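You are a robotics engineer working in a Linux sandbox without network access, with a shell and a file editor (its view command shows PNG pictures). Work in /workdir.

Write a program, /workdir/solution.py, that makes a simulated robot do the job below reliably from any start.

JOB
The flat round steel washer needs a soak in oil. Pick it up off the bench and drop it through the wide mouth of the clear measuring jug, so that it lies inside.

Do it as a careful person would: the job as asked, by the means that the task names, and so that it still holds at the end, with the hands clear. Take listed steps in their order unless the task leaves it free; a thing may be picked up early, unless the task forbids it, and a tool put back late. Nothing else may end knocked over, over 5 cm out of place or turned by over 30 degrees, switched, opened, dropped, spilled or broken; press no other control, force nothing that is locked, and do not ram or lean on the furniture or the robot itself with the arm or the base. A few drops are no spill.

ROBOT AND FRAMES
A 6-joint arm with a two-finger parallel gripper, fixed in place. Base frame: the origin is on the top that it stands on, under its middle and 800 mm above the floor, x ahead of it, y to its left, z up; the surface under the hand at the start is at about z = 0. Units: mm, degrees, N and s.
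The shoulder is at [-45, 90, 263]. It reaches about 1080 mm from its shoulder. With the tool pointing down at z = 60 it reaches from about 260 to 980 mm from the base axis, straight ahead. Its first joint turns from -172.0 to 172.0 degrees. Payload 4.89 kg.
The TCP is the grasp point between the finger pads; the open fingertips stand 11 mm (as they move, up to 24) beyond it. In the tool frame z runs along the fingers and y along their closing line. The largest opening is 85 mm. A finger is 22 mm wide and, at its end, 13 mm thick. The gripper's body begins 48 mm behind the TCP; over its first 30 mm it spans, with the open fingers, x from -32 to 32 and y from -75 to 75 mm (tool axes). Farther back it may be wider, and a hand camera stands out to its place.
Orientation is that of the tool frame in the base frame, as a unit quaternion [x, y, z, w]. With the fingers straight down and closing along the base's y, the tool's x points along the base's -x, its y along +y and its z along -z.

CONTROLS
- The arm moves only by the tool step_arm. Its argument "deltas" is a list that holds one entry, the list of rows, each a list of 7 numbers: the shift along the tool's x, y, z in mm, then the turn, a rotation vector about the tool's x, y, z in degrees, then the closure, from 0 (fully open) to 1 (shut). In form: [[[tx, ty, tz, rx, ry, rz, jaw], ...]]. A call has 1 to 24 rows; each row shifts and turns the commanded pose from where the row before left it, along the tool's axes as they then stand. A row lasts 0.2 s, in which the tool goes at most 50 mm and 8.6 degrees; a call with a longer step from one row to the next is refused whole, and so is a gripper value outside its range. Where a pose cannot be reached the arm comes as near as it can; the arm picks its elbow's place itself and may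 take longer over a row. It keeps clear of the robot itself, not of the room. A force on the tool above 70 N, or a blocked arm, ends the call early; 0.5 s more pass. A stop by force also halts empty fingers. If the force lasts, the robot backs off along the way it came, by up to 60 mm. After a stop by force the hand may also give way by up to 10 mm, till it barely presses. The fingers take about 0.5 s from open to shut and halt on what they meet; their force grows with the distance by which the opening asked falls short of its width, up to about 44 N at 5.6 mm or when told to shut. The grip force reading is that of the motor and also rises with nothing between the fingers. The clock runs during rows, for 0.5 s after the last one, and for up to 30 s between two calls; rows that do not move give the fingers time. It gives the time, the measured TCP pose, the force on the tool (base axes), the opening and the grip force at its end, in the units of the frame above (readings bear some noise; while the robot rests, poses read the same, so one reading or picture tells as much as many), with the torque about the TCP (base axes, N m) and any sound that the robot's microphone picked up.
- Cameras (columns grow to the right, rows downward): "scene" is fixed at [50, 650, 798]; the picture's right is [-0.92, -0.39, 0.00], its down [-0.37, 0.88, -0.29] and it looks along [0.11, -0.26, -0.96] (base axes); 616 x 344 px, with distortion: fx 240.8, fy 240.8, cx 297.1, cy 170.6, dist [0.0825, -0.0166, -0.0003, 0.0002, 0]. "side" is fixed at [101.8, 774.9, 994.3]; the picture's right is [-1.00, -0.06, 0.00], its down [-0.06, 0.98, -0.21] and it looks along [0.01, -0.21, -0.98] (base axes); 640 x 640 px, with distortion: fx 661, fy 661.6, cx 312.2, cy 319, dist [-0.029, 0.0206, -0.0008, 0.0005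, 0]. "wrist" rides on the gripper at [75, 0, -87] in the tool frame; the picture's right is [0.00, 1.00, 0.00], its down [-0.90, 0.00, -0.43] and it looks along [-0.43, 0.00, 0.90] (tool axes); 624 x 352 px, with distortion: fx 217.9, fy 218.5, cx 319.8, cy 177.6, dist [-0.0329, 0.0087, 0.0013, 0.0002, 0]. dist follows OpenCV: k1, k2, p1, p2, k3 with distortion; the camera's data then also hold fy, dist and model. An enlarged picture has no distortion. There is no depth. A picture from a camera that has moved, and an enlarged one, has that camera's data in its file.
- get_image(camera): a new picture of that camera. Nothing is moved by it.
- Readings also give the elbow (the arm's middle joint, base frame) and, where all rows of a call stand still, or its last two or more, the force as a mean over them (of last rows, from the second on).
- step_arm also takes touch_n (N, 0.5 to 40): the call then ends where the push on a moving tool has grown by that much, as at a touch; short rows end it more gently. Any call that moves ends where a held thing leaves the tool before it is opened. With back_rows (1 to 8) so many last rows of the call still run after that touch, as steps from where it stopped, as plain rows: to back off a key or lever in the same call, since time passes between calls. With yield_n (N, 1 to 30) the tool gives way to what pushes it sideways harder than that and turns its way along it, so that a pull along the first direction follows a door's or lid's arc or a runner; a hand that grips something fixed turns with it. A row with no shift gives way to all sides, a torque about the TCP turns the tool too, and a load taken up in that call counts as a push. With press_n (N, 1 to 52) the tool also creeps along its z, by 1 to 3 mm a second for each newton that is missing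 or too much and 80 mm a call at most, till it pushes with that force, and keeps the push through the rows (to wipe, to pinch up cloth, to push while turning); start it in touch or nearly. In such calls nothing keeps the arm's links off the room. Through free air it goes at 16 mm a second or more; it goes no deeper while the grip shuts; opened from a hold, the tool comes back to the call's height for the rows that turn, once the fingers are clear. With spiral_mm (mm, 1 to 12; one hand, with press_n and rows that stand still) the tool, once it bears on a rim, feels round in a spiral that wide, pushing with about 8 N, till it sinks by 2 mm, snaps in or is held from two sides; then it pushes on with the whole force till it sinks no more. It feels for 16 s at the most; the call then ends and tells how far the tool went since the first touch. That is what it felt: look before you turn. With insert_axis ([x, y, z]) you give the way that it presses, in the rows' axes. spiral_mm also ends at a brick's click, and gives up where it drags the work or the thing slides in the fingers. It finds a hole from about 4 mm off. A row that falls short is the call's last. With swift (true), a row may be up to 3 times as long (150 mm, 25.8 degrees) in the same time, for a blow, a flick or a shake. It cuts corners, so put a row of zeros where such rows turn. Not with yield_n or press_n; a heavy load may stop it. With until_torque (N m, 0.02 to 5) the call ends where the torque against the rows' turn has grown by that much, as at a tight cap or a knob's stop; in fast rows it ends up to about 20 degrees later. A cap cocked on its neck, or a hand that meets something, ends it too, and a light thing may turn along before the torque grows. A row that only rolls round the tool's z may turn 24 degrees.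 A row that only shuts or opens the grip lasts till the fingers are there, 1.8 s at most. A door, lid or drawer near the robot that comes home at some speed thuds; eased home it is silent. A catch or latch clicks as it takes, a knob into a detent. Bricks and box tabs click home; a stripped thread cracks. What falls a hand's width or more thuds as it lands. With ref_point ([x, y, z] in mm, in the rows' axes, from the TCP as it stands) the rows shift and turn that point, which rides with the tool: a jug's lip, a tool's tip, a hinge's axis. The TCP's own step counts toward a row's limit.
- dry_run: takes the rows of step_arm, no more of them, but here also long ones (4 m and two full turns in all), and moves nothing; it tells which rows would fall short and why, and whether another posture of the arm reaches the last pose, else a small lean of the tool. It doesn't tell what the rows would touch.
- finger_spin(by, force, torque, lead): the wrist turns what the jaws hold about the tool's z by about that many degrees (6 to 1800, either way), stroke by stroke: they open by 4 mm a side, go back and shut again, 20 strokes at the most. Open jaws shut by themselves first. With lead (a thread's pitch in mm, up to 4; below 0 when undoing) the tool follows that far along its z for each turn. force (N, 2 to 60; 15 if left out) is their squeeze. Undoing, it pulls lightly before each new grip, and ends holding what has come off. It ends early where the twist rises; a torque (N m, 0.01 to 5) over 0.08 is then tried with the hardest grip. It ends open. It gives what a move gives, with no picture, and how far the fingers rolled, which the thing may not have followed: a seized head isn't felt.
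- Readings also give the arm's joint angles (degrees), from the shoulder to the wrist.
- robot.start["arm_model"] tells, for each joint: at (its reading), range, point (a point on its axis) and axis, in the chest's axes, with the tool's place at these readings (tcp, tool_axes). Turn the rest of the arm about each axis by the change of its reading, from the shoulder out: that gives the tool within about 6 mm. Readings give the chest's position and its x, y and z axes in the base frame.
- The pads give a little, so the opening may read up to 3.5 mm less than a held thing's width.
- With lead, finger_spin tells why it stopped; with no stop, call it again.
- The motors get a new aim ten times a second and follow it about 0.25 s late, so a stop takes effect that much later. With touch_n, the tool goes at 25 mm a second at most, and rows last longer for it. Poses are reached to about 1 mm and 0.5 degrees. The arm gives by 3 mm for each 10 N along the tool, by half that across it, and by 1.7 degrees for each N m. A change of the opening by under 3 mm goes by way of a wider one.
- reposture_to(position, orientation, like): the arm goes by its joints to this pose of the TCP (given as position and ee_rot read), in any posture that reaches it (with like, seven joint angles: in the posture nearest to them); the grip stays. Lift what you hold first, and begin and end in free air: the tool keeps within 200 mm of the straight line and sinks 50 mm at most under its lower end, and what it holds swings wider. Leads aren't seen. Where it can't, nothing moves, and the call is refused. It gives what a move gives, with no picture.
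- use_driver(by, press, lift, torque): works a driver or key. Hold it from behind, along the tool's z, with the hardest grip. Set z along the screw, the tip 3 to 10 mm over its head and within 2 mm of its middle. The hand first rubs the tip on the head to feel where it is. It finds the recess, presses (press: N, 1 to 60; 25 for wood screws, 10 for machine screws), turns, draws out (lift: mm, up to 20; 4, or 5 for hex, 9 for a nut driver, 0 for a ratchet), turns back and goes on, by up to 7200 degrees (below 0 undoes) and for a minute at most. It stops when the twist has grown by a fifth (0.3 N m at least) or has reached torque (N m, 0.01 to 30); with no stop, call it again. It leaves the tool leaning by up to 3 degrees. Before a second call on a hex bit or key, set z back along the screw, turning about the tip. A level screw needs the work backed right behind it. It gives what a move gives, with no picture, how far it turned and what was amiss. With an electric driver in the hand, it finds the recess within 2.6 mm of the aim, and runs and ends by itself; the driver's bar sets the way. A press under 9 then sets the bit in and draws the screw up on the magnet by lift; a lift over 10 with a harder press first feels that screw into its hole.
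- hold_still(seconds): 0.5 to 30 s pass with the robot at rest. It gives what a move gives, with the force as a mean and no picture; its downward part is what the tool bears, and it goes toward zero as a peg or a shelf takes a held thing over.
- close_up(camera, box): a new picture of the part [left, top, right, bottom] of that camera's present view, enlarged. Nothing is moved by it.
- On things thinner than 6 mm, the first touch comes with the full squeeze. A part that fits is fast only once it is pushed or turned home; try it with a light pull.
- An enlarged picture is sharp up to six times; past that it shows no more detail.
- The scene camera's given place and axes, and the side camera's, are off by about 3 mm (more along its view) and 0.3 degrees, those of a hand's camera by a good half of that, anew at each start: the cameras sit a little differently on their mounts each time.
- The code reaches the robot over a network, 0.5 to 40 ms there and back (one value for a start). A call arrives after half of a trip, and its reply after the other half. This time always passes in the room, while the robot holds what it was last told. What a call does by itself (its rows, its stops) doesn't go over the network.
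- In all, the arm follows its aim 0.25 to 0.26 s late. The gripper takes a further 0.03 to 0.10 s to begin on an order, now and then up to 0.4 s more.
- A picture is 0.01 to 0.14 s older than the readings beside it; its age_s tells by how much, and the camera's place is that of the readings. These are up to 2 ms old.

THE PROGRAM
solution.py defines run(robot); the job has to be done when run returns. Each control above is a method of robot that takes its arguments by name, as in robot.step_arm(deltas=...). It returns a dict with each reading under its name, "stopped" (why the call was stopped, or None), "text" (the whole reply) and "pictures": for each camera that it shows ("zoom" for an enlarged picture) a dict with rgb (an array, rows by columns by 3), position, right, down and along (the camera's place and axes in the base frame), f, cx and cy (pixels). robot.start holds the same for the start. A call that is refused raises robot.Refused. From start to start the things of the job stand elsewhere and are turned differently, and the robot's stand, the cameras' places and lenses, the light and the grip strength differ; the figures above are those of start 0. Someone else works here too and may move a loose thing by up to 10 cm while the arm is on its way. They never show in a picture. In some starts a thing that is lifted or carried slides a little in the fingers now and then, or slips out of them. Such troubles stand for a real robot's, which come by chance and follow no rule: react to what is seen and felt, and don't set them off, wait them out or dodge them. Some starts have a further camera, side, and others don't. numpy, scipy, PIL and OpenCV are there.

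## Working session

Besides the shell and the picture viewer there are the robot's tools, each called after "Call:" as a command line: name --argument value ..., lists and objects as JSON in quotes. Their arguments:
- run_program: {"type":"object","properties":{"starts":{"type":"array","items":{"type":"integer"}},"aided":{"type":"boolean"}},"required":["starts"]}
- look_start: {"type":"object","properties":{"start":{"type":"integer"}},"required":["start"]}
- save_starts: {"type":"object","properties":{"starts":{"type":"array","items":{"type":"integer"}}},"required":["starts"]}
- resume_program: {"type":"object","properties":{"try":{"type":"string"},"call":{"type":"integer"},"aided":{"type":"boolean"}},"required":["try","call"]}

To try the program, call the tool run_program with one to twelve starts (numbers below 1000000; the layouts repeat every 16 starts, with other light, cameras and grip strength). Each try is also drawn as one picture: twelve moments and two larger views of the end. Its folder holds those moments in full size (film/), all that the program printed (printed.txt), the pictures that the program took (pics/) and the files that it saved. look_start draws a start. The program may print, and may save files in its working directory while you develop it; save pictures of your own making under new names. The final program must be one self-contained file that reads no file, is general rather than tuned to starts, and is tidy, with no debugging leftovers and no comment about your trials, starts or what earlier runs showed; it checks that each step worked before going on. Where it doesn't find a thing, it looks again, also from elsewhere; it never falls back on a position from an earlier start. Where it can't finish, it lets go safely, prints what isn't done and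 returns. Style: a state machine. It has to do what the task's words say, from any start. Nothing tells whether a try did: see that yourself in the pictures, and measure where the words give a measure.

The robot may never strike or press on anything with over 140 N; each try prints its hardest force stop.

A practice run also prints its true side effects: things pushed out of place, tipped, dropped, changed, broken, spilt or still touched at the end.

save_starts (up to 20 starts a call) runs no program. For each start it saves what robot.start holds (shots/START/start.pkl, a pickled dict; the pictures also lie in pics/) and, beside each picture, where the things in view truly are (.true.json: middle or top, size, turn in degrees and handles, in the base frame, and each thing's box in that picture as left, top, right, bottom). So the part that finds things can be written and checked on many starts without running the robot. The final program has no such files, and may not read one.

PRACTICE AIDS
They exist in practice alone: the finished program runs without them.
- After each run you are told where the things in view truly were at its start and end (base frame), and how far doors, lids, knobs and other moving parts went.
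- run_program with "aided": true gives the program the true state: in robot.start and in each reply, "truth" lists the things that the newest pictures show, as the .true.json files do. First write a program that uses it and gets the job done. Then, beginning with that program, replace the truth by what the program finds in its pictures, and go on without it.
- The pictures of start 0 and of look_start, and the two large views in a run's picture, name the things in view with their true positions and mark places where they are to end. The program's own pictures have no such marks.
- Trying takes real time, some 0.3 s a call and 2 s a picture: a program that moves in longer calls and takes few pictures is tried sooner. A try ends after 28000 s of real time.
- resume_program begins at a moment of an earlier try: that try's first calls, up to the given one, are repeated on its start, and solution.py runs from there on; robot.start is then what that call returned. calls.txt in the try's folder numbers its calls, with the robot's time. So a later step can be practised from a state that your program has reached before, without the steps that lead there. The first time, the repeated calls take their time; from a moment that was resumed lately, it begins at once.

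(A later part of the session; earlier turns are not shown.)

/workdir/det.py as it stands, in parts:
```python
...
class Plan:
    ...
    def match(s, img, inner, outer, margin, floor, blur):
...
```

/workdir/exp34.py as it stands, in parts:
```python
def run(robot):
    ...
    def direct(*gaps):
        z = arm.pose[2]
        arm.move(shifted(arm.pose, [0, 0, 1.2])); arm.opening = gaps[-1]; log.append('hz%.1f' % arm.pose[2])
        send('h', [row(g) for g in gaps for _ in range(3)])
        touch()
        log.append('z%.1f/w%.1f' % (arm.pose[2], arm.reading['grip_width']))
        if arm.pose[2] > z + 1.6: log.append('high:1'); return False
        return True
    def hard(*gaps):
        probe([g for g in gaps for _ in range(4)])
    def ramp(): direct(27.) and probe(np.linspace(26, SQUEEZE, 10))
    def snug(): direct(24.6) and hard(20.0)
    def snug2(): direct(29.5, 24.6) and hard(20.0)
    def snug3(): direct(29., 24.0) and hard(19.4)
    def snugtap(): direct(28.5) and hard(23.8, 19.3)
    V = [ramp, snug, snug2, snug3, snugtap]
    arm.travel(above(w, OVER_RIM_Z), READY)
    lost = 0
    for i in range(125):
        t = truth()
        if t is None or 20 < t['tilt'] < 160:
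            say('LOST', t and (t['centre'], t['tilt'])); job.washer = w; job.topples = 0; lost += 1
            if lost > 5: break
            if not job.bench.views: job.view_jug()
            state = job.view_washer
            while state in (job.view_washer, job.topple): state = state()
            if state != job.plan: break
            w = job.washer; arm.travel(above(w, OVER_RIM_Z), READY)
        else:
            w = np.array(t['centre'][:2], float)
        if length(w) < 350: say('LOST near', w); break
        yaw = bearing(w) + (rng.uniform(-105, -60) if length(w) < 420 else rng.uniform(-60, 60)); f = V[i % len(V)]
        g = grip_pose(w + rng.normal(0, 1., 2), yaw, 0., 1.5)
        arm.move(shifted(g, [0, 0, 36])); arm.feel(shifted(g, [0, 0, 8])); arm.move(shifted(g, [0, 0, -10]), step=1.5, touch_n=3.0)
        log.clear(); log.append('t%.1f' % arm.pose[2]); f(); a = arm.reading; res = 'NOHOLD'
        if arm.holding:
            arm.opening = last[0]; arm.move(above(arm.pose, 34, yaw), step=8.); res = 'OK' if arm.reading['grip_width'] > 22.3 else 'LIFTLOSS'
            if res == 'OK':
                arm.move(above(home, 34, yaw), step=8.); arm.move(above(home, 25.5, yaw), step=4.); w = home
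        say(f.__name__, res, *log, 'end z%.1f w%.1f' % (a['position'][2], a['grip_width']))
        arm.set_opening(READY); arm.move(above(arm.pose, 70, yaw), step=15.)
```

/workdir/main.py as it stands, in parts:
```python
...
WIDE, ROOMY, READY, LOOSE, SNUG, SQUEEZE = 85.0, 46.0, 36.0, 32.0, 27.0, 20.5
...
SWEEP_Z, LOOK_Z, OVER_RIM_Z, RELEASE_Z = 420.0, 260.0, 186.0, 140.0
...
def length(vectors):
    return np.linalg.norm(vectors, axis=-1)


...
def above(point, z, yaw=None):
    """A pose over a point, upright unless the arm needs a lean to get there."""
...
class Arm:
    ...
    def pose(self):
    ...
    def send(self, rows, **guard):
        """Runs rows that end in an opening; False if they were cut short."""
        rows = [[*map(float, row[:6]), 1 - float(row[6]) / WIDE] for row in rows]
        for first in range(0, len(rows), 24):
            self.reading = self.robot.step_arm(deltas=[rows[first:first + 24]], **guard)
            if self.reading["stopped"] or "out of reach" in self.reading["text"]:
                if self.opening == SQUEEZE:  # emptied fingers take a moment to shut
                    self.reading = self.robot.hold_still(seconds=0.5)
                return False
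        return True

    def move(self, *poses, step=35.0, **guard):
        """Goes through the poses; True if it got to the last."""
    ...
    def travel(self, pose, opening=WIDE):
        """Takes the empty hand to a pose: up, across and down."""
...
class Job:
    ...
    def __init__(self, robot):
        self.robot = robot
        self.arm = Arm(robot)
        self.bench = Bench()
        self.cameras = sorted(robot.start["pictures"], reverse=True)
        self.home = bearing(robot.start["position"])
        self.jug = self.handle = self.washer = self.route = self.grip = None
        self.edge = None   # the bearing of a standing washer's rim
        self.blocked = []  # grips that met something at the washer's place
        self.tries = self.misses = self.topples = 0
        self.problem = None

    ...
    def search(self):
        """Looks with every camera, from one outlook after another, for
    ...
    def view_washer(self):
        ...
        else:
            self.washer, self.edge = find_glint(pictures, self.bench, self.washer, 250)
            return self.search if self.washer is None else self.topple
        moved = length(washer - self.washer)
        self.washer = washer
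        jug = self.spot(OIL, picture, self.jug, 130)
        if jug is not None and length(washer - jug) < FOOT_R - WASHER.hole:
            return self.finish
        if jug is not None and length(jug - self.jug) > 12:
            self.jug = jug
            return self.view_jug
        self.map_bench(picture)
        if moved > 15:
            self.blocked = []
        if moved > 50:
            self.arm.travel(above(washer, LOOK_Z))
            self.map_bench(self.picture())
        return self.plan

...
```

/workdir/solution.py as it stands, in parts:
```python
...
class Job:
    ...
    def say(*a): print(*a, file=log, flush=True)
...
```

```bash
cd /workdir && cat > t18.py <<'EOF'
import glob,re,numpy as np,ast
R=[]
for f in glob.glob('runs/*/log.txt'):
    L=open(f).read().splitlines(); top=None
    for i,l in enumerate(L):
        m=re.search(r'pose(\[[^\]]*\]).*jug(\[[^\]]*\])',l)
        if not m: continue
        if l.startswith('view_jug->view_washer'): top=np.array(ast.literal_eval(m[2]))
        if l.startswith('view_washer->') and top is not None and L[i-1].startswith('    yellow 47'):
            h=ast.literal_eval(L[i-1].split('47.0 ')[1])
            if h and h[0][0]>.7:
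                p=np.array(ast.literal_eval(m[1])); R.append((np.hypot(*(p[:2]-top)),np.hypot(*(np.array(h[0][1])-top)),f))
print(len(R))
for a in range(0,600,75):
    S=[r[1] for r in R if a<=r[0]<a+75]
    if S: print(a,len(S),'median %.1f max %.1f'%(np.median(S),max(S)))
print(sorted([(round(r[1]),round(r[0]),r[2][5:17]) for r in R])[-6:])
EOF
python3 t18.py
```

```text
206
0 59 median 1.9 max 12.2
75 59 median 2.3 max 11.7
150 27 median 3.0 max 6.7
225 14 median 4.4 max 7.0
300 8 median 4.8 max 7.0
375 30 median 5.5 max 13.6
450 9 median 4.9 max 13.5
[(14, 402, '056_start126'), (14, 402, '056_start126'), (14, 402, '056_start126'), (14, 403, '056_start126'), (14, 405, '056_start126'), (14, 454, '026_start37/')]
```

```bash
cd /workdir && python3 - <<'EOF'
s=open('main.py').read()
s=s.replace('''        if jug is not None and length(jug - self.jug) > 12:
            self.jug = jug
''','''        if jug is not None and length(jug - self.jug) > self.leeway:
            self.jug, self.leeway = jug, 2 * self.leeway
''')
s=s.replace('''        self.edge = None   # the bearing of a standing washer's rim
        self.blocked = []  # grips that met something at the washer's place
''','''        self.edge = None    # the bearing of a standing washer's rim
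        self.blocked = []   # grips that met something at the washer's place
        self.leeway = 18.0  # how far off the jug may look from the side
''')
open('main.py','w').write(s)
EOF
diff main_v7.py main.py; cp main.py main_v8.py; cat main.py devlog.py > solution.py
```

```text
450,451c450,452
<         self.edge = None   # the bearing of a standing washer's rim
<         self.blocked = []  # grips that met something at the washer's place
---
>         self.edge = None    # the bearing of a standing washer's rim
>         self.blocked = []   # grips that met something at the washer's place
>         self.leeway = 18.0  # how far off the jug may look from the side
554,555c555,556
<         if jug is not None and length(jug - self.jug) > 12:
<             self.jug = jug
---
>         if jug is not None and length(jug - self.jug) > self.leeway:
>             self.jug, self.leeway = jug, 2 * self.leeway
```

Call:
run_program --starts '[132,133,134,135,136,137,138,139,140,141,142,143]'

```text
start 132: the program ran to its end; ended at 129 s after 84 calls; force stops 0; side effects: none; picture: runs/057_start132/film.png
truly, at the start (base frame, mm): washer middle [358.0, 488.0, 1.0], turned -147.0 degrees; measuring jug middle [712.0, 503.0, 73.0], turned 114.0 degrees
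truly, at the end (base frame, mm): washer middle [716.0, 493.0, 5.0], turned -138.0 degrees; measuring jug middle [712.0, 503.0, 73.0], turned 114.0 degrees; lid thumb screw middle [544.0, 311.0, 69.0], turned -139.0 degrees; lid thumb screw middle [892.0, 304.0, 69.0], turned -111.0 degrees; lid thumb screw middle [618.0, 227.0, 69.0], turned -139.0 degrees; module lid middle [520.0, 216.0, 70.0], turned -139.0 degrees; module lid middle [916.0, 209.0, 70.0], turned -111.0 degrees; bolt middle [414.0, 428.0, 9.0], turned -135.0 degrees; lid thumb screw middle [834.0, 153.0, 69.0], turned -111.0 degrees; lid thumb screw middle [997.0, 264.0, 69.0], turned -111.0 degrees; electronic module middle [512.0, 225.0, 30.0], turned -139.0 degrees; electronic module middle [905.0, 213.0, 30.0], turned -111.0 degrees
truly, parts that move: left bench drawer slides from 0 (shut) to 360 (open) mm: 0 at the start, 0 to 0 on the way, 0 at the end
Done: the washer lies in the jug.

start 133: the program ran to its end; ended at 68 s after 44 calls; force stops 0; side effects: none; picture: runs/057_start133/film.png
truly, at the start (base frame, mm): washer middle [370.0, 524.0, 1.0], turned 47.0 degrees; measuring jug middle [744.0, 539.0, 73.0], turned 89.0 degrees
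truly, at the end (base frame, mm): washer middle [744.0, 526.0, 5.0], turned 47.0 degrees; measuring jug middle [744.0, 539.0, 73.0], turned 89.0 degrees; lid thumb screw middle [892.0, 304.0, 69.0], turned -111.0 degrees; lid thumb screw middle [544.0, 311.0, 69.0], turned -139.0 degrees; lid thumb screw middle [618.0, 227.0, 69.0], turned -139.0 degrees; lid thumb screw middle [997.0, 264.0, 69.0], turned -111.0 degrees; module lid middle [916.0, 209.0, 70.0], turned -111.0 degrees; lid thumb screw middle [834.0, 153.0, 69.0], turned -111.0 degrees; module lid middle [520.0, 216.0, 70.0], turned -139.0 degrees; electronic module middle [905.0, 213.0, 30.0], turned -111.0 degrees
truly, parts that move: left bench drawer slides from 0 (shut) to 360 (open) mm: 0 at the start, 0 to 0 on the way, 0 at the end
Done: the washer lies in the jug.

start 134: the program ran to its end; ended at 144 s after 108 calls; force stops 0; side effects: none; picture: runs/057_start134/film.png
truly, at the start (base frame, mm): washer middle [30.0, 850.0, 1.0], turned 91.0 degrees; measuring jug middle [305.0, 821.0, 73.0], turned 107.0 degrees; bolt middle [40.0, 604.0, 9.0], turned -90.0 degrees
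truly, at the end (base frame, mm): washer middle [306.0, 810.0, 5.0], turned 100.0 degrees; measuring jug middle [305.0, 821.0, 73.0], turned 107.0 degrees; lid thumb screw middle [327.0, 647.0, 69.0], turned -94.0 degrees; lid thumb screw middle [466.0, 896.0, 69.0], turned -66.0 degrees; lid thumb screw middle [215.0, 655.0, 69.0], turned -94.0 degrees; lid thumb screw middle [532.0, 748.0, 69.0], turned -66.0 degrees; module lid middle [550.0, 845.0, 70.0], turned -66.0 degrees; module lid middle [265.0, 570.0, 70.0], turned -94.0 degrees; electronic module middle [539.0, 840.0, 30.0], turned -66.0 degrees; electronic module middle [253.0, 571.0, 30.0], turned -94.0 degrees; lid thumb screw middle [634.0, 794.0, 69.0], turned -66.0 degrees; lid thumb screw middle [315.0, 485.0, 69.0], turned -94.0 degrees; lid thumb screw middle [204.0, 493.0, 69.0], turned -94.0 degrees; bolt middle [40.0, 604.0, 9.0], turned -90.0 degrees
truly, parts that move: left bench drawer slides from 0 (shut) to 360 (open) mm: 0 at the start, 0 to 0 on the way, 0 at the end
Done: the washer lies in the jug.

start 135: the program ran to its end; ended at 249 s after 183 calls; force stops 0; side effects: none; picture: runs/057_start135/film.png
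truly, at the start (base frame, mm): washer middle [-15.0, 719.0, 1.0], turned 38.0 degrees; measuring jug middle [167.0, 782.0, 73.0], turned -66.0 degrees; lid thumb screw middle [315.0, 435.0, 69.0], turned -94.0 degrees; red nest clamp middle [310.0, 71.0, 222.0], turned to 95.0 degrees (shut -2.0, open 95.0); ink pad middle [510.0, 435.0, 8.0], turned -90.0 degrees
truly, at the end (base frame, mm): washer middle [162.0, 793.0, 5.0], turned -3.0 degrees; measuring jug middle [167.0, 782.0, 73.0], turned -66.0 degrees; lid thumb screw middle [215.0, 605.0, 69.0], turned -94.0 degrees; lid thumb screw middle [327.0, 597.0, 69.0], turned -94.0 degrees; module lid middle [265.0, 520.0, 70.0], turned -94.0 degrees; lid thumb screw middle [466.0, 846.0, 69.0], turned -66.0 degrees; electronic module middle [253.0, 521.0, 30.0], turned -94.0 degrees; lid thumb screw middle [204.0, 443.0, 69.0], turned -94.0 degrees; lid thumb screw middle [532.0, 698.0, 69.0], turned -66.0 degrees
truly, parts that move: red nest clamp turns from -2 (shut) to 95 (open) degrees: 95 at the start, 95 to 95 on the way, 95 at the end; left bench drawer slides from 0 (shut) to 360 (open) mm: 0 at the start, 0 to 0 on the way, 0 at the end
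Done: the washer lies in the jug.

start 136: the program ran to its end; ended at 50 s after 39 calls; force stops 0; side effects: none; picture: runs/057_start136/film.png
truly, at the start (base frame, mm): washer middle [149.0, 861.0, 1.0], turned 104.0 degrees; measuring jug middle [231.0, 707.0, 73.0], turned 9.0 degrees; lid thumb screw middle [215.0, 605.0, 69.0], turned -94.0 degrees; lid thumb screw middle [204.0, 443.0, 69.0], turned -94.0 degrees; module lid middle [265.0, 520.0, 70.0], turned -94.0 degrees; lid thumb screw middle [327.0, 597.0, 69.0], turned -94.0 degrees; lid thumb screw middle [315.0, 435.0, 69.0], turned -94.0 degrees
truly, at the end (base frame, mm): washer middle [217.0, 704.0, 5.0], turned 103.0 degrees; measuring jug middle [231.0, 707.0, 73.0], turned 9.0 degrees; lid thumb screw middle [215.0, 605.0, 69.0], turned -94.0 degrees; lid thumb screw middle [327.0, 597.0, 69.0], turned -94.0 degrees; module lid middle [265.0, 520.0, 70.0], turned -94.0 degrees; electronic module middle [253.0, 521.0, 30.0], turned -94.0 degrees; lid thumb screw middle [204.0, 443.0, 69.0], turned -94.0 degrees; bolt middle [40.0, 600.0, 9.0], turned -90.0 degrees; lid thumb screw middle [466.0, 846.0, 69.0], turned -66.0 degrees; lid thumb screw middle [315.0, 435.0, 69.0], turned -94.0 degrees; lid thumb screw middle [532.0, 698.0, 69.0], turned -66.0 degrees; module lid middle [550.0, 795.0, 70.0], turned -66.0 degrees; electronic module middle [539.0, 790.0, 30.0], turned -66.0 degrees
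Done: the washer lies in the jug.

start 137: the program ran to its end; ended at 100 s after 77 calls; force stops 0; side effects: none; picture: runs/057_start137/film.png
truly, at the start (base frame, mm): washer middle [81.0, 663.0, 1.0], turned -71.0 degrees; measuring jug middle [265.0, 669.0, 73.0], turned 178.0 degrees; lid thumb screw middle [215.0, 555.0, 69.0], turned -94.0 degrees; lid thumb screw middle [204.0, 393.0, 69.0], turned -94.0 degrees; module lid middle [265.0, 470.0, 70.0], turned -94.0 degrees; bolt middle [-69.0, 450.0, 9.0], turned -90.0 degrees
truly, at the end (base frame, mm): washer middle [282.0, 668.0, 5.0], turned -82.0 degrees; measuring jug middle [265.0, 669.0, 73.0], turned 178.0 degrees; lid thumb screw middle [327.0, 547.0, 69.0], turned -94.0 degrees; lid thumb screw middle [215.0, 555.0, 69.0], turned -94.0 degrees; module lid middle [265.0, 470.0, 70.0], turned -94.0 degrees; lid thumb screw middle [466.0, 796.0, 69.0], turned -66.0 degrees; lid thumb screw middle [532.0, 648.0, 69.0], turned -66.0 degrees; electronic module middle [253.0, 471.0, 30.0], turned -94.0 degrees; module lid middle [550.0, 745.0, 70.0], turned -66.0 degrees; lid thumb screw middle [315.0, 385.0, 69.0], turned -94.0 degrees; lid thumb screw middle [204.0, 393.0, 69.0], turned -94.0 degrees; electronic module middle [539.0, 740.0, 30.0], turned -66.0 degrees; lid thumb screw middle [634.0, 694.0, 69.0], turned -66.0 degrees
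Done: the washer lies in the jug.

start 138: the program ran to its end; ended at 189 s after 120 calls; force stops 0; side effects: none; picture: runs/057_start138/film.png
truly, at the start (base frame, mm): washer middle [-1.0, 431.0, 1.0], turned -114.0 degrees; measuring jug middle [143.0, 914.0, 73.0], turned 135.0 degrees; lid thumb screw middle [153.0, 443.0, 69.0], turned -94.0 degrees; lid thumb screw middle [265.0, 435.0, 69.0], turned -94.0 degrees; module lid middle [215.0, 520.0, 70.0], turned -94.0 degrees; lid thumb screw middle [165.0, 605.0, 69.0], turned -94.0 degrees; lid thumb screw middle [277.0, 597.0, 69.0], turned -94.0 degrees; red nest clamp middle [260.0, 71.0, 222.0], turned to 95.0 degrees (shut -2.0, open 95.0); electronic module middle [203.0, 521.0, 30.0], turned -94.0 degrees; bolt middle [-48.0, 500.0, 9.0], turned -90.0 degrees
truly, at the end (base frame, mm): washer middle [151.0, 909.0, 5.0], turned 85.0 degrees; measuring jug middle [143.0, 914.0, 73.0], turned 135.0 degrees; lid thumb screw middle [416.0, 846.0, 69.0], turned -66.0 degrees; lid thumb screw middle [165.0, 605.0, 69.0], turned -94.0 degrees; lid thumb screw middle [277.0, 597.0, 69.0], turned -94.0 degrees; lid thumb screw middle [518.0, 892.0, 69.0], turned -66.0 degrees; module lid middle [500.0, 795.0, 70.0], turned -66.0 degrees; lid thumb screw middle [482.0, 698.0, 69.0], turned -66.0 degrees
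truly, parts that move: red nest clamp turns from -2 (shut) to 95 (open) degrees: 95 at the start, 95 to 95 on the way, 95 at the end
Done: the washer lies in the jug.

start 139: the program ran to its end; ended at 97 s after 67 calls; force stops 0; side effects: none; picture: runs/057_start139/film.png
truly, at the start (base frame, mm): washer middle [104.0, 520.0, 1.0], turned 120.0 degrees; measuring jug middle [213.0, 784.0, 73.0], turned -57.0 degrees; lid thumb screw middle [204.0, 493.0, 69.0], turned -94.0 degrees; module lid middle [265.0, 570.0, 70.0], turned -94.0 degrees; lid thumb screw middle [315.0, 485.0, 69.0], turned -94.0 degrees; lid thumb screw middle [215.0, 655.0, 69.0], turned -94.0 degrees; lid thumb screw middle [327.0, 647.0, 69.0], turned -94.0 degrees; electronic module middle [253.0, 571.0, 30.0], turned -94.0 degrees; bolt middle [40.0, 490.0, 9.0], turned -90.0 degrees; red nest clamp middle [310.0, 121.0, 222.0], turned to 95.0 degrees (shut -2.0, open 95.0)
truly, at the end (base frame, mm): washer middle [206.0, 793.0, 5.0], turned 105.0 degrees; measuring jug middle [213.0, 784.0, 73.0], turned -57.0 degrees; lid thumb screw middle [215.0, 655.0, 69.0], turned -94.0 degrees; lid thumb screw middle [327.0, 647.0, 69.0], turned -94.0 degrees; module lid middle [265.0, 570.0, 70.0], turned -94.0 degrees; lid thumb screw middle [466.0, 896.0, 69.0], turned -66.0 degrees; electronic module middle [253.0, 571.0, 30.0], turned -94.0 degrees; lid thumb screw middle [204.0, 493.0, 69.0], turned -94.0 degrees; lid thumb screw middle [315.0, 485.0, 69.0], turned -94.0 degrees; lid thumb screw middle [532.0, 748.0, 69.0], turned -66.0 degrees; module lid middle [550.0, 845.0, 70.0], turned -66.0 degrees; electronic module middle [539.0, 840.0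, 30.0], turned -66.0 degrees; bolt middle [40.0, 490.0, 9.0], turned -90.0 degrees
truly, parts that move: red nest clamp turns from -2 (shut) to 95 (open) degrees: 95 at the start, 95 to 95 on the way, 95 at the end; left bench drawer slides from 0 (shut) to 360 (open) mm: 0 at the start, 0 to 0 on the way, 0 at the end; contact pins slides from 0 (shut) to 2 (open) mm: -0 at the start, -0 to -0 on the way, -0 at the end; bench scale tare button slides from 0 (shut) to 2 (open) mm: -0 at the start, -0 to -0 on the way, -0 at the end
Done: the washer lies in the jug.

start 140: the program ran to its end; ended at 133 s after 86 calls; force stops 0; side effects: none; picture: runs/057_start140/film.png
truly, at the start (base frame, mm): washer middle [230.0, 317.0, 1.0], turned -64.0 degrees; measuring jug middle [682.0, 366.0, 73.0], turned -140.0 degrees
truly, at the end (base frame, mm): washer middle [693.0, 373.0, 5.0], turned -61.0 degrees; measuring jug middle [682.0, 366.0, 73.0], turned -140.0 degrees; lid thumb screw middle [579.0, 276.0, 69.0], turned -139.0 degrees; lid thumb screw middle [653.0, 191.0, 69.0], turned -139.0 degrees; module lid middle [555.0, 180.0, 70.0], turned -139.0 degrees; lid thumb screw middle [928.0, 269.0, 69.0], turned -111.0 degrees; electronic module middle [547.0, 189.0, 30.0], turned -139.0 degrees; lid thumb screw middle [870.0, 118.0, 69.0], turned -111.0 degrees; lid thumb screw middle [457.0, 169.0, 69.0], turned -139.0 degrees; module lid middle [951.0, 173.0, 70.0], turned -111.0 degrees; lid thumb screw middle [531.0, 85.0, 69.0], turned -139.0 degrees; electronic module middle [940.0, 178.0, 30.0], turned -111.0 degrees; lid thumb screw middle [1032.0, 229.0, 69.0], turned -111.0 degrees
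truly, parts that move: left bench drawer slides from 0 (shut) to 360 (open) mm: 0 at the start, 0 to 0 on the way, 0 at the end; contact pins slides from 0 (shut) to 2 (open) mm: -0 at the start, -0 to -0 on the way, -0 at the end; red nest clamp turns from -2 (shut) to 95 (open) degrees: 95 at the start, 95 to 95 on the way, 95 at the end
Done: the washer lies in the jug.

start 141: the program ran to its end; ended at 57 s after 42 calls; force stops 0; side effects: none; picture: runs/057_start141/film.png
truly, at the start (base frame, mm): washer middle [131.0, 721.0, 1.0], turned -1.0 degrees; measuring jug middle [179.0, 880.0, 73.0], turned 126.0 degrees
truly, at the end (base frame, mm): washer middle [188.0, 867.0, 5.0], turned 1.0 degrees; measuring jug middle [179.0, 880.0, 73.0], turned 126.0 degrees; lid thumb screw middle [215.0, 605.0, 69.0], turned -94.0 degrees; lid thumb screw middle [466.0, 846.0, 69.0], turned -66.0 degrees; lid thumb screw middle [327.0, 597.0, 69.0], turned -94.0 degrees; module lid middle [265.0, 520.0, 70.0], turned -94.0 degrees; module lid middle [550.0, 795.0, 70.0], turned -66.0 degrees; lid thumb screw middle [568.0, 892.0, 69.0], turned -66.0 degrees; lid thumb screw middle [532.0, 698.0, 69.0], turned -66.0 degrees; electronic module middle [253.0, 521.0, 30.0], turned -94.0 degrees
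truly, parts that move: left bench drawer slides from 0 (shut) to 360 (open) mm: 0 at the start, 0 to 0 on the way, 0 at the end
Done: the washer lies in the jug.

start 142: the program ran to its end; ended at 67 s after 44 calls; force stops 0; side effects: none; picture: runs/057_start142/film.png
truly, at the start (base frame, mm): washer middle [17.0, 536.0, 1.0], turned -84.0 degrees; measuring jug middle [151.0, 896.0, 73.0], turned -134.0 degrees; lid thumb screw middle [165.0, 605.0, 69.0], turned -94.0 degrees; module lid middle [215.0, 520.0, 70.0], turned -94.0 degrees; lid thumb screw middle [153.0, 443.0, 69.0], turned -94.0 degrees; lid thumb screw middle [277.0, 597.0, 69.0], turned -94.0 degrees; lid thumb screw middle [265.0, 435.0, 69.0], turned -94.0 degrees; electronic module middle [203.0, 521.0, 30.0], turned -94.0 degrees
truly, at the end (base frame, mm): washer middle [164.0, 910.0, 5.0], turned -81.0 degrees; measuring jug middle [151.0, 896.0, 73.0], turned -134.0 degrees; lid thumb screw middle [416.0, 846.0, 69.0], turned -66.0 degrees; lid thumb screw middle [165.0, 605.0, 69.0], turned -94.0 degrees; lid thumb screw middle [277.0, 597.0, 69.0], turned -94.0 degrees; lid thumb screw middle [518.0, 892.0, 69.0], turned -66.0 degrees; module lid middle [500.0, 795.0, 70.0], turned -66.0 degrees; lid thumb screw middle [482.0, 698.0, 69.0], turned -66.0 degrees; electronic module middle [489.0, 790.0, 30.0], turned -66.0 degrees
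truly, parts that move: left bench drawer slides from 0 (shut) to 360 (open) mm: 0 at the start, 0 to 0 on the way, 0 at the end
Done: the washer lies in the jug.

start 143: the program ran to its end; ended at 147 s after 95 calls; force stops 0; side effects: none; picture: runs/057_start143/film.png
truly, at the start (base frame, mm): washer middle [409.0, 503.0, 1.0], turned -33.0 degrees; measuring jug middle [809.0, 376.0, 73.0], turned -167.0 degrees; lid thumb screw middle [544.0, 240.0, 69.0], turned -139.0 degrees; module lid middle [520.0, 145.0, 70.0], turned -139.0 degrees; lid thumb screw middle [618.0, 156.0, 69.0], turned -139.0 degrees; lid thumb screw middle [422.0, 134.0, 69.0], turned -139.0 degrees; lid thumb screw middle [495.0, 50.0, 69.0], turned -139.0 degrees; electronic module middle [512.0, 154.0, 30.0], turned -139.0 degrees
truly, at the end (base frame, mm): washer middle [828.0, 381.0, 5.0], turned -25.0 degrees; measuring jug middle [809.0, 376.0, 73.0], turned -167.0 degrees; lid thumb screw middle [892.0, 234.0, 69.0], turned -111.0 degrees; lid thumb screw middle [997.0, 193.0, 69.0], turned -111.0 degrees; module lid middle [916.0, 138.0, 70.0], turned -111.0 degrees; electronic module middle [905.0, 142.0, 30.0], turned -111.0 degrees; lid thumb screw middle [618.0, 156.0, 69.0], turned -139.0 degrees; lid thumb screw middle [544.0, 240.0, 69.0], turned -139.0 degrees; lid thumb screw middle [939.0, 42.0, 69.0], turned -111.0 degrees
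truly, parts that move: left bench drawer slides from 0 (shut) to 360 (open) mm: 0 at the start, 0 to 0 on the way, 0 at the end
Done: the washer lies in the jug.
```

```bash
cd /workdir; python3 brief.py 'runs/057_*'
```

```text
== runs/057_start132
searcht0 J[718,486] W[357,484] 
 G [356,486,24,113,0,-0] end [577,494] grasp w20.4 f0.1 W[296,457] 
 G [298,454,24,-42,-0,0] end [576,497] grasp w20.9 f2.9 W[292,453] 
 G [292,453,24,117,0,-0] end [572,503] grasp w23.2 f8.7 carry>dro drop>vie(thud) W[716,491]>finish
== runs/057_start133
searcht0 J[746,523] W[370,522] 
 G [371,520,24,-45,-0,0] end [600,542] grasp w24.2 f7.4 carry>dro drop>vie(thud) W[745,525]>finish
== runs/057_start134
searcht0 J[308,809] W[28,852] 
 G [27,853,24,108,0,-0] end [168,819] grasp w20.8 f0.1 W[56,942] 
 G [56,950,26,86,-1,-16] end [166,839] grasp w21.8 f4.3 pull>vie W[55,878] 
 G [54,881,24,106,0,-0] end [165,829] STOP[54,881,26][0,-1,-0] the held thin grasp w20.4 f0.1 W[63,882] 
 G [63,881,24,85,-0,-0] end [163,839] grasp w24.1 f11.1 carry>dro drop>vie(thud) W[304,814]>finish
== runs/057_start135
searcht0 J[161,796] W[-15,720] 
 G [-15,721,24,91,0,-0] end [54,700] reach>view_w W[-20,624] 
 G [-21,624,24,151,0,-0] end [59,694] grasp w23.7 f6.4 carry>rec W[-21,623] 
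 G [-22,624,24,152,0,-0] end [58,693] grasp w23.3 f7.1 STOP[57,693,135][0,0,0] the held thin carry>rec W[48,672] 
 G [48,673,24,95,0,-0] end [58,692] grasp w23.4 f5.9 carry>dro STOP[92,727,186][0,0,0] the held thinthud drop>rec W[115,711] 
 G [117,716,26,60,-7,-14] end [55,691] grasp w23.5 f6.5 pull>vie W[53,690] 
 G [53,691,24,95,0,-0] end [53,700] grasp w22.0 f4.0 W[55,690] 
 G [55,694,24,95,0,-0] end [55,700] grasp w23.5 f7.1 STOP[54,693,58][0,0,0] the held thin carry>rec W[55,689] 
 G [55,693,24,95,0,-0] end [55,699] grasp w23.6 f6.8 carry>dro drop>vie(thud) W[161,795]>finish
== runs/057_start136
searcht0 J[217,708] W[149,865] 
 G [150,866,24,50,-0,-0] end [149,838] grasp w23.5 f8.7 carry>dro drop>vie(thud) W[218,709]>finish
== runs/057_start137
searcht0 J[281,671] W[82,666] 
 G [83,668,24,62,-0,-0] end [152,746] reach>view_w W[141,651] 
 G [146,652,26,17,-15,-4] end [171,771] grasp w22.1 f6.0 pull>vie W[99,680] 
 G [100,681,24,61,-0,-0] end [149,741] grasp w23.2 f10.5 carry>dro drop>vie(thud) W[284,672]>finish
== runs/057_start138
searcht0 J[156,905] W[1,430] 
 G [2,429,24,-30,-0,0] end [91,770] grasp w20.3 f4.5 W[3,434] 
 G [6,432,24,-20,-0,0] end [73,784] grasp w20.3 f4.1 W[4,437] 
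 G [4,437,24,129,0,-0] end [64,787] grasp w27.0 f0.1 W[4,437] 
 G [5,436,24,-20,-0,0] end [64,787] grasp w19.8 f9.1 W[2,432] 
 G [5,430,24,-20,-0,0] end [72,782] grasp w23.6 f14.7 carry>dro drop>vie(thud) W[153,910]>finish
== runs/057_start139
searcht0 J[205,791] W[104,514] 
 G [106,514,24,-1,-0,0] end [64,744] grasp w20.3 f0.1 W[146,440] 
 G [148,443,24,61,-0,-0] end [66,740] grasp w23.3 f8.6 carry>dro drop>vie(thud) W[206,789]>finish
== runs/057_start140
searcht0 J[696,376] W[231,318] 
 G [232,317,24,-46,-0,0] end [581,468] grasp w21.2 f0.0 W[198,279] 
 G [192,283,26,154,14,-6] end [578,459] grasp w22.7 f4.9 pull>vie W[268,308] 
 G [271,310,24,39,-0,-0] end [578,468] grasp w23.6 f7.5 carry>dro drop>vie(thud) W[696,374]>finish
== runs/057_start141
searcht0 J[188,864] W[131,715] 
 G [129,716,24,169,0,-0] end [121,735] grasp w23.6 f10.6 carry>dro drop>vie(thud) W[187,863]>finish
== runs/057_start142
searcht0 J[161,907] W[17,534] 
 G [18,536,24,58,-0,-0] end [217,774] grasp w23.6 f15.0 carry>dro drop>vie(thud) W[164,911]>finish
== runs/057_start143
searcht0 J[826,384] W[408,505] 
 G [409,504,24,-48,-0,0] end [688,434] grasp w21.5 f0.2 carry>dro drop>vie WNone>search searcht77 J[826,383] W[395,456] 
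 G [396,456,24,-20,-0,0] end [695,443] grasp w23.6 f8.7 carry>dro drop>vie(thud) W[830,385]>finish
```

```bash
cd /workdir && grep -E "^(reach|grasp)|stop|bright 12" runs/057_start138/log.txt | cut -c1-105 | sed 's/stopped in row/row/' | head -40; cat > t19.py <<'EOF'
import glob,re,numpy as np,ast,collections
F=[];E=[]
for f in sorted(glob.glob('runs/*/log.txt')):
    for l in open(f):
        m=re.match(r'(\w+)->(\w+) .* w([\d.]+) f([\d.]+)',l)
        if m and m[1] in('grasp','carry') and 21.3<float(m[3])<26: F.append((float(m[4]),float(m[3]),m[1]+'>'+m[2],f[5:17]))
print(len(F)); print(sorted(F)[:14])
EOF
python3 t19.py
```

```text
    bright 12.0 [(0.94, [-0.7, 431.0])]
    bright 12.0 [(0.94, [1.3, 430.5])]
    bright 120 [(0.92, [-2.2, 433.0])]
    bright 12.0 [(0.9, [-1.7, 432.5])]
   stop [-0.2, 432.2, 23.3] [-0.1, 0.3, -0.6] row 8: the force on t 
reach->grasp t28 pose[-0.2, 432.2, 23.3, -30.2, -0.4, -0.2] w36.1 f0.1 washer[-1.7, 432.5] jug[156.0, 905
   stop [-0.1, 432.1, 23.8] [0.4, -0.1, 0.2] row 3: the force on t 
grasp->recover t34 pose[-0.1, 432.2, 26.4, -30.2, -0.4, -0.2] w20.3 f4.5 washer[-1.7, 432.5] jug[156.0, 9
    bright 12.0 [(0.94, [3.3, 434.0])]
    bright 120 [(0.91, [-0.2, 435.0])]
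    bright 12.0 [(0.9, [0.3, 435.5])]
   stop [4.3, 434.1, 23.2] [0.5, -0.9, 0.0] row 9: the force on t 
reach->grasp t60 pose[4.3, 434.1, 23.2, -20.5, 0.0, 0.0] w36.4 f0.0 washer[0.3, 435.5] jug[156.0, 905.6] 
   stop [4.4, 433.9, 23.7] [0.3, -0.5, 0.8] row 2: the force on t 
grasp->recover t65 pose[4.1, 434.2, 26.4, -20.5, 0.0, -0.5] w20.3 f4.1 washer[0.3, 435.5] jug[156.0, 905.
    bright 12.0 [(0.95, [4.3, 437.5])]
    bright 120 [(0.91, [5.3, 438.5])]
    bright 12.0 [(0.9, [4.8, 438.0])]
   stop [5.6, 438.3, 23.1] [0.7, 0.1, -0.3] row 9: the force on t 
reach->grasp t88 pose[5.6, 438.3, 23.1, 129.2, 0.0, 0.0] w36.2 f0.0 washer[4.8, 438.0] jug[156.0, 905.6] 
   stop [5.0, 438.8, 25.8] [0.4, -0.3, 2.1] row 3: the force on t 
grasp->recover t90 pose[5.0, 438.8, 25.8, 129.2, 0.1, -0.0] w27.0 f0.1 washer[4.8, 438.0] jug[156.0, 905.
    bright 12.0 [(0.94, [4.3, 437.0])]
    bright 120 [(0.93, [0.8, 438.0])]
    bright 12.0 [(0.9, [0.8, 438.0])]
   stop [2.2, 438.2, 23.1] [1.4, 0.2, 0.9] row 8: the force on t 
reach->grasp t113 pose[2.2, 438.2, 23.1, -20.6, -0.2, -0.2] w36.0 f0.2 washer[0.8, 438.0] jug[156.0, 905.
   stop [2.1, 438.4, 24.0] [0.1, 0.6, 1.2] row 2: the force on t 
grasp->recover t119 pose[1.9, 437.4, 26.5, -20.9, -0.2, -0.2] w19.8 f9.1 washer[0.8, 438.0] jug[156.0, 90
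    bright 12.0 [(0.95, [2.3, 432.0])]
    bright 120 [(0.93, [-1.2, 433.0])]
    bright 12.0 [(0.91, [-1.2, 433.5])]
   stop [2.5, 433.0, 23.0] [-0.7, 0.1, 1.2] row 8: the force on t 
reach->grasp t143 pose[2.5, 433.0, 23.0, -20.7, 0.1, -0.0] w36.4 f0.0 washer[-1.2, 433.5] jug[156.0, 905.
   stop [2.5, 433.1, 23.6] [0.6, -0.5, -0.3] row 2: the force on t 
grasp->carry t148 pose[2.4, 433.0, 23.8, -20.7, 0.1, -0.0] w23.6 f14.7 washer[-1.2, 433.5] jug[156.0, 905
    bright 12.0 [(0.9, [153.3, 910.3])]
281
[(0.1, 21.5, 'carry>drop', '057_start143'), (0.1, 21.9, 'grasp>carry', '026_start37/'), (0.1, 23.4, 'grasp>pull', '026_start44/'), (0.1, 24.9, 'grasp>pull', '026_start44/'), (0.2, 21.5, 'grasp>carry', '057_start143'), (0.5, 23.5, 'carry>drop', '019_start27/'), (1.6, 23.8, 'grasp>pull', '026_start44/'), (2.8, 21.8, 'grasp>pull', '014_start23/'), (2.9, 23.8, 'grasp>carry', '026_start37/'), (3.5, 21.8, 'grasp>pull', '031_start47/'), (3.5, 23.6, 'grasp>carry', '031_start10/'), (4.0, 22.0, 'grasp>recover', '057_start135'), (4.0, 23.5, 'grasp>carry', '026_start37/'), (4.3, 21.8, 'grasp>pull', '057_start134')]
```

```bash
cd /workdir && for s in 28 60 92 10 106 58; do echo -n "$s: "; cat runs/05[024]_start$s/events.txt 2>/dev/null | awk '$1!="LOST"{n++; z=$(NF-1); sub("z","",z); if(z+0>25.3)r++} END{printf "%d/%d ", r,n}'; cat runs/05[024]_start$s/events.txt 2>/dev/null | awk '$1=="ramp"||$1=="h00"{n++; z=$(NF-1); sub("z","",z); if(z+0>25.3)r++} END{printf "ramp %d/%d\n", r,n}'; done; cat > t20.py <<'EOF'
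import glob,re,ast,collections
C=collections.defaultdict(lambda:[0,0]); Fs=collections.defaultdict(list)
for f in sorted(glob.glob('runs/*/log.txt')):
    for l in open(f):
        m=re.match(r'grasp->(\w+) t\d+ pose(\[[^\]]*\]) w([\d.]+) f([\d.]+)',l)
        if m:
            p=ast.literal_eval(m[2])
            if abs(p[4])+abs(p[5])>5: continue
            ride=p[2]>25.3
            if ride or m[1]=='carry': C[f[5:8]][0]+=ride; C[f[5:8]][1]+=1
print({k:v for k,v in C.items()})
EOF
python3 t20.py
```

```text
28: 12/345 ramp 0/75
60: 45/345 ramp 6/75
92: 28/345 ramp 3/75
10: 23/345 ramp 2/75
106: 81/345 ramp 6/75
58: 35/245 ramp 7/55
{'013': [0, 4], '014': [0, 20], '019': [0, 28], '023': [0, 1], '025': [0, 14], '026': [2, 28], '031': [1, 14], '035': [0, 13], '045': [0, 3], '056': [2, 15], '057': [7, 24]}
```

```bash
cd /workdir && cat > t21.py <<'EOF'
import glob,re,ast,collections,numpy as np
Fs=collections.defaultdict(list); O=[]
for f in sorted(glob.glob('runs/*/log.txt')):
    s=int(f.split('start')[1].split('/')[0]); last=None
    for l in open(f):
        m=re.match(r'(\w+)->(\w+) .* w([\d.]+) f([\d.]+)',l)
        if not m: continue
        if m[1]=='grasp' and m[2]=='carry' and float(m[3])>22.5: last=float(m[4]); Fs[s].append(last)
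        if last is not None and (m[2]=='recover' or m[1]=='drop'): O.append((last,m[2]=='recover',s)); last=None
print({s:Fs[s] for s in (28,60,92,10,106,58,138,123,129,132,134,135)})
for a,b in ((0,6),(6,7.5),(7.5,9),(9,11),(11,13),(13,30)):
    S=[o for o in O if a<=o[0]<b]; print((a,b),'lost %d/%d'%(sum(o[1] for o in S),len(S)),'starts with loss',sorted({o[2] for o in S if o[1]}))
EOF
python3 t21.py
```

```text
{28: [7.2], 60: [10.5], 92: [7.4], 10: [8.4, 8.9, 3.5, 8.4], 106: [11.4], 58: [], 138: [14.7], 123: [10.9, 14.7], 129: [12.3], 132: [8.7], 134: [11.1], 135: [6.4, 7.1, 5.9, 7.1, 6.8]}
(0, 6) lost 3/3 starts with loss [37, 135]
(6, 7.5) lost 12/30 starts with loss [20, 23, 135]
(7.5, 9) lost 10/22 starts with loss [10, 23, 26, 37, 41, 107]
(9, 11) lost 17/35 starts with loss [20, 26, 35, 37, 102, 107, 123]
(11, 13) lost 5/16 starts with loss [32, 34, 47, 129]
(13, 30) lost 13/25 starts with loss [27, 32, 123]
```

```bash
cd /workdir && python3 - <<'EOF'
s=open('exp34.py').read()
a=s.index("    def hard("); b=s.index("    arm.travel(above(w, OVER_RIM_Z), READY)\n    lost")
new='''    def fed(firm, gaps=(23.0, 22.2, 21.4, 20.5)):
        z = arm.pose[2]
        if not direct(27.): return
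        for g in gaps:
            last[0] = g; arm.opening = g
            send('s', [row(27.), row(g)] if g != gaps[0] else [row(g)])
            log.append('%.1f/%.1f' % (arm.reading['grip_width'], arm.reading['grip_force']))
            if arm.reading['grip_force'] > firm or arm.pose[2] > z + 2: break
    def ramp():
        if direct(27.): last[0] = arm.opening = SQUEEZE; send('s', [row(x) for x in np.linspace(26, SQUEEZE, 10)])
    def fed55(): fed(5.5)
    def fed40(): fed(4.0)
    V = [ramp, fed55, fed40]
'''
s=s[:a]+new+s[b:]
a=s.index("        if arm.holding:\n            arm.opening = last"); b=s.index("        say(f.__name__")
s=s[:a]+'''        held = lambda: arm.opening < 26 and arm.reading['grip_force'] > 1.5 and arm.reading['grip_width'] > 21.3
        if held() and arm.pose[2] < 25.3:
            arm.move(above(arm.pose, 59, yaw), step=8.); res = 'OK' if held() else 'LIFTLOSS'
            if res == 'OK':
                arm.move(above(arm.pose, 110, yaw), step=10.); arm.move(above(home, 40, yaw), step=10.); res = 'OK' if held() else 'CARRYLOSS'
                log.append('then%.1f/%.1f' % (arm.reading['grip_width'], arm.reading['grip_force']))
                if res == 'OK': arm.move(above(home, 25.5, yaw), step=4.); w = home
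'''+s[b:]
s=s.replace("'end z%.1f w%.1f' % (a['position'][2], a['grip_width'])","'f%.1f end z%.1f w%.1f' % (a['grip_force'], a['position'][2], a['grip_width'])").replace("range(125)","range(105)")
open('exp36.py','w').write(s)
EOF
sed 's/if self.opening == SQUEEZE:  # emptied/if self.opening < SNUG:  # emptied/' main.py | cat - exp36.py > solution.py; python3 -c "import ast;ast.parse(open('solution.py').read())"
```

```text
(no output)
```

Call:
run_program --starts '[138,106,60,28,131,142]' --aided true

```text
start 138: the program ran to its end; ended at 2050 s after 1505 calls; force stops 2, the hardest at 252 N; side effects: none; picture: runs/058_start138/film.png
truly, at the start (base frame, mm): washer middle [-1.0, 431.0, 1.0], turned -114.0 degrees; measuring jug middle [143.0, 914.0, 73.0], turned 135.0 degrees; lid thumb screw middle [153.0, 443.0, 69.0], turned -94.0 degrees; lid thumb screw middle [265.0, 435.0, 69.0], turned -94.0 degrees; module lid middle [215.0, 520.0, 70.0], turned -94.0 degrees; lid thumb screw middle [165.0, 605.0, 69.0], turned -94.0 degrees; lid thumb screw middle [277.0, 597.0, 69.0], turned -94.0 degrees; red nest clamp middle [260.0, 71.0, 222.0], turned to 95.0 degrees (shut -2.0, open 95.0); electronic module middle [203.0, 521.0, 30.0], turned -94.0 degrees; bolt middle [-48.0, 500.0, 9.0], turned -90.0 degrees
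truly, at the end (base frame, mm): washer middle [5.0, 389.0, 1.0], turned 164.0 degrees; measuring jug middle [143.0, 914.0, 73.0], turned 135.0 degrees; bolt middle [-48.0, 500.0, 9.0], turned -90.0 degrees; lid thumb screw middle [153.0, 443.0, 69.0], turned -94.0 degrees; electronic module middle [203.0, 521.0, 30.0], turned -94.0 degrees; module lid middle [215.0, 520.0, 70.0], turned -94.0 degrees; lid thumb screw middle [265.0, 435.0, 69.0], turned -94.0 degrees; lid thumb screw middle [165.0, 605.0, 69.0], turned -94.0 degrees; lid thumb screw middle [277.0, 597.0, 69.0], turned -94.0 degrees; red nest clamp middle [260.0, 71.0, 222.0], turned to 95.0 degrees (shut -2.0, open 95.0); ink pad middle [460.0, 435.0, 8.0], turned -90.0 degrees
truly, parts that move: red nest clamp turns from -2 (shut) to 95 (open) degrees: 95 at the start, 95 to 95 on the way, 95 at the end; contact pins slides from 0 (shut) to 2 (open) mm: -0 at the start, -0 to -0 on the way, -0 at the end

start 106: the program ran to its end; ended at 1809 s after 1351 calls; force stops 0; side effects: none; picture: runs/058_start106/film.png
truly, at the start (base frame, mm): washer middle [-1.0, 431.0, 1.0], turned -114.0 degrees; measuring jug middle [143.0, 914.0, 73.0], turned 135.0 degrees; bolt middle [-48.0, 500.0, 9.0], turned -90.0 degrees; lid thumb screw middle [165.0, 605.0, 69.0], turned -94.0 degrees; lid thumb screw middle [154.0, 443.0, 69.0], turned -94.0 degrees; module lid middle [215.0, 520.0, 70.0], turned -94.0 degrees
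truly, at the end (base frame, mm): 
truly, parts that move: left bench drawer slides from 0 (shut) to 360 (open) mm: 0 at the start, 0 to 0 on the way, 0 at the end; contact pins slides from 0 (shut) to 2 (open) mm: -0 at the start, -0 to -0 on the way, -0 at the end; red nest clamp turns from -2 (shut) to 95 (open) degrees: 95 at the start, 95 to 95 on the way, 95 at the end

start 60: the program ran to its end; ended at 2029 s after 1558 calls; force stops 1, the hardest at 70 N; side effects: none; picture: runs/058_start60/film.png
truly, at the start (base frame, mm): washer middle [230.0, 318.0, 1.0], turned -64.0 degrees; measuring jug middle [682.0, 366.0, 73.0], turned -140.0 degrees; lid thumb screw middle [457.0, 170.0, 69.0], turned -139.0 degrees; lid thumb screw middle [579.0, 276.0, 69.0], turned -139.0 degrees; module lid middle [555.0, 180.0, 70.0], turned -139.0 degrees; bolt middle [320.0, 387.0, 9.0], turned -135.0 degrees; lid thumb screw middle [531.0, 85.0, 69.0], turned -139.0 degrees; lid thumb screw middle [653.0, 191.0, 69.0], turned -139.0 degrees; electronic module middle [547.0, 189.0, 30.0], turned -139.0 degrees
truly, at the end (base frame, mm): washer middle [229.0, 320.0, 1.0], turned -50.0 degrees; measuring jug middle [682.0, 366.0, 73.0], turned -140.0 degrees; bolt middle [320.0, 387.0, 9.0], turned -135.0 degrees; left bench drawer middle [403.0, 304.0, -125.0], slid to 0.0 (shut 0.0, open 360.0); lid thumb screw middle [457.0, 170.0, 69.0], turned -139.0 degrees; electronic module middle [547.0, 189.0, 30.0], turned -139.0 degrees; lid thumb screw middle [579.0, 276.0, 69.0], turned -139.0 degrees; module lid middle [555.0, 180.0, 70.0], turned -139.0 degrees; lid thumb screw middle [531.0, 85.0, 69.0], turned -139.0 degrees; contact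 pins middle [382.0, -56.0, 16.0], slid to -0.0 (shut 0.0, open 2.0); lid thumb screw middle [653.0, 191.0, 69.0], turned -139.0 degrees
truly, parts that move: left bench drawer slides from 0 (shut) to 360 (open) mm: 0 at the start, 0 to 0 on the way, 0 at the end; contact pins slides from 0 (shut) to 2 (open) mm: -0 at the start, -0 to -0 on the way, -0 at the end

start 28: the program ran to its end; ended at 25 s after 20 calls; force stops 0; side effects: none; picture: runs/058_start28/film.png
truly, at the start (base frame, mm): washer middle [230.0, 318.0, 1.0], turned -64.0 degrees; measuring jug middle [682.0, 366.0, 73.0], turned -140.0 degrees; lid thumb screw middle [579.0, 276.0, 69.0], turned -139.0 degrees; lid thumb screw middle [653.0, 191.0, 69.0], turned -139.0 degrees; module lid middle [555.0, 180.0, 70.0], turned -139.0 degrees; lid thumb screw middle [457.0, 170.0, 69.0], turned -139.0 degrees; lid thumb screw middle [531.0, 85.0, 69.0], turned -139.0 degrees; electronic module middle [547.0, 189.0, 30.0], turned -139.0 degrees
truly, at the end (base frame, mm): washer middle [225.0, 260.0, 1.0], turned -54.0 degrees; measuring jug middle [682.0, 366.0, 73.0], turned -140.0 degrees; bolt middle [320.0, 387.0, 9.0], turned -135.0 degrees; left bench drawer middle [403.0, 304.0, -125.0], slid to 0.0 (shut 0.0, open 360.0); lid thumb screw middle [457.0, 170.0, 69.0], turned -139.0 degrees; electronic module middle [547.0, 189.0, 30.0], turned -139.0 degrees; lid thumb screw middle [579.0, 276.0, 69.0], turned -139.0 degrees; module lid middle [555.0, 180.0, 70.0], turned -139.0 degrees; lid thumb screw middle [531.0, 85.0, 69.0], turned -139.0 degrees; contact pins middle [382.0, -56.0, 16.0], slid to -0.0 (shut 0.0, open 2.0); lid thumb screw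 middle [653.0, 191.0, 69.0], turned -139.0 degrees
truly, parts that move: left bench drawer slides from 0 (shut) to 360 (open) mm: 0 at the start, 0 to 0 on the way, 0 at the end; contact pins slides from 0 (shut) to 2 (open) mm: -0 at the start, -0 to -0 on the way, -0 at the end

start 131: the program ran to its end; ended at 2075 s after 1559 calls; force stops 0; side effects: none; picture: runs/058_start131/film.png
truly, at the start (base frame, mm): washer middle [56.0, 450.0, 1.0], turned 45.0 degrees; measuring jug middle [265.0, 754.0, 73.0], turned 171.0 degrees; lid thumb screw middle [204.0, 443.0, 69.0], turned -94.0 degrees; lid thumb screw middle [215.0, 605.0, 69.0], turned -94.0 degrees; module lid middle [265.0, 520.0, 70.0], turned -94.0 degrees; lid thumb screw middle [315.0, 435.0, 69.0], turned -94.0 degrees; lid thumb screw middle [327.0, 597.0, 69.0], turned -94.0 degrees; electronic module middle [253.0, 521.0, 30.0], turned -94.0 degrees; bolt middle [8.0, 500.0, 9.0], turned -90.0 degrees
truly, at the end (base frame, mm): washer middle [56.0, 451.0, 1.0], turned 44.0 degrees; measuring jug middle [265.0, 754.0, 73.0], turned 171.0 degrees; bolt middle [8.0, 500.0, 9.0], turned -90.0 degrees; left bench drawer middle [70.0, 500.0, -125.0], slid to 0.0 (shut 0.0, open 360.0); electronic module middle [253.0, 521.0, 30.0], turned -94.0 degrees; module lid middle [265.0, 520.0, 70.0], turned -94.0 degrees; lid thumb screw middle [215.0, 605.0, 69.0], turned -94.0 degrees; lid thumb screw middle [315.0, 435.0, 69.0], turned -94.0 degrees; lid thumb screw middle [327.0, 597.0, 69.0], turned -94.0 degrees; ink pad middle [510.0, 435.0, 8.0], turned -90.0 degrees
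truly, parts that move: left bench drawer slides from 0 (shut) to 360 (open) mm: 0 at the start, 0 to 0 on the way, 0 at the end; contact pins slides from 0 (shut) to 2 (open) mm: -0 at the start, -0 to -0 on the way, -0 at the end

start 142: the program ran to its end; ended at 2072 s after 1527 calls; force stops 0; side effects: none; picture: runs/058_start142/film.png
truly, at the start (base frame, mm): washer middle [17.0, 536.0, 1.0], turned -84.0 degrees; measuring jug middle [151.0, 896.0, 73.0], turned -134.0 degrees; lid thumb screw middle [165.0, 605.0, 69.0], turned -94.0 degrees; module lid middle [215.0, 520.0, 70.0], turned -94.0 degrees; lid thumb screw middle [153.0, 443.0, 69.0], turned -94.0 degrees; lid thumb screw middle [277.0, 597.0, 69.0], turned -94.0 degrees; lid thumb screw middle [265.0, 435.0, 69.0], turned -94.0 degrees; electronic module middle [203.0, 521.0, 30.0], turned -94.0 degrees
truly, at the end (base frame, mm): washer middle [18.0, 534.0, 1.0], turned 110.0 degrees; measuring jug middle [151.0, 896.0, 73.0], turned -134.0 degrees; lid thumb screw middle [165.0, 605.0, 69.0], turned -94.0 degrees; lid thumb screw middle [153.0, 443.0, 69.0], turned -94.0 degrees; bolt middle [-134.0, 500.0, 9.0], turned -90.0 degrees; electronic module middle [203.0, 521.0, 30.0], turned -94.0 degrees; left bench drawer middle [20.0, 500.0, -125.0], slid to 0.0 (shut 0.0, open 360.0); module lid middle [215.0, 520.0, 70.0], turned -94.0 degrees; lid thumb screw middle [277.0, 597.0, 69.0], turned -94.0 degrees; lid thumb screw middle [265.0, 435.0, 69.0], turned -94.0 degrees; ink pad middle [460.0, 435.0, 8.0], turned -90.0 degrees
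truly, parts that move: left bench drawer slides from 0 (shut) to 360 (open) mm: 0 at the start, 0 to 0 on the way, 0 at the end
```

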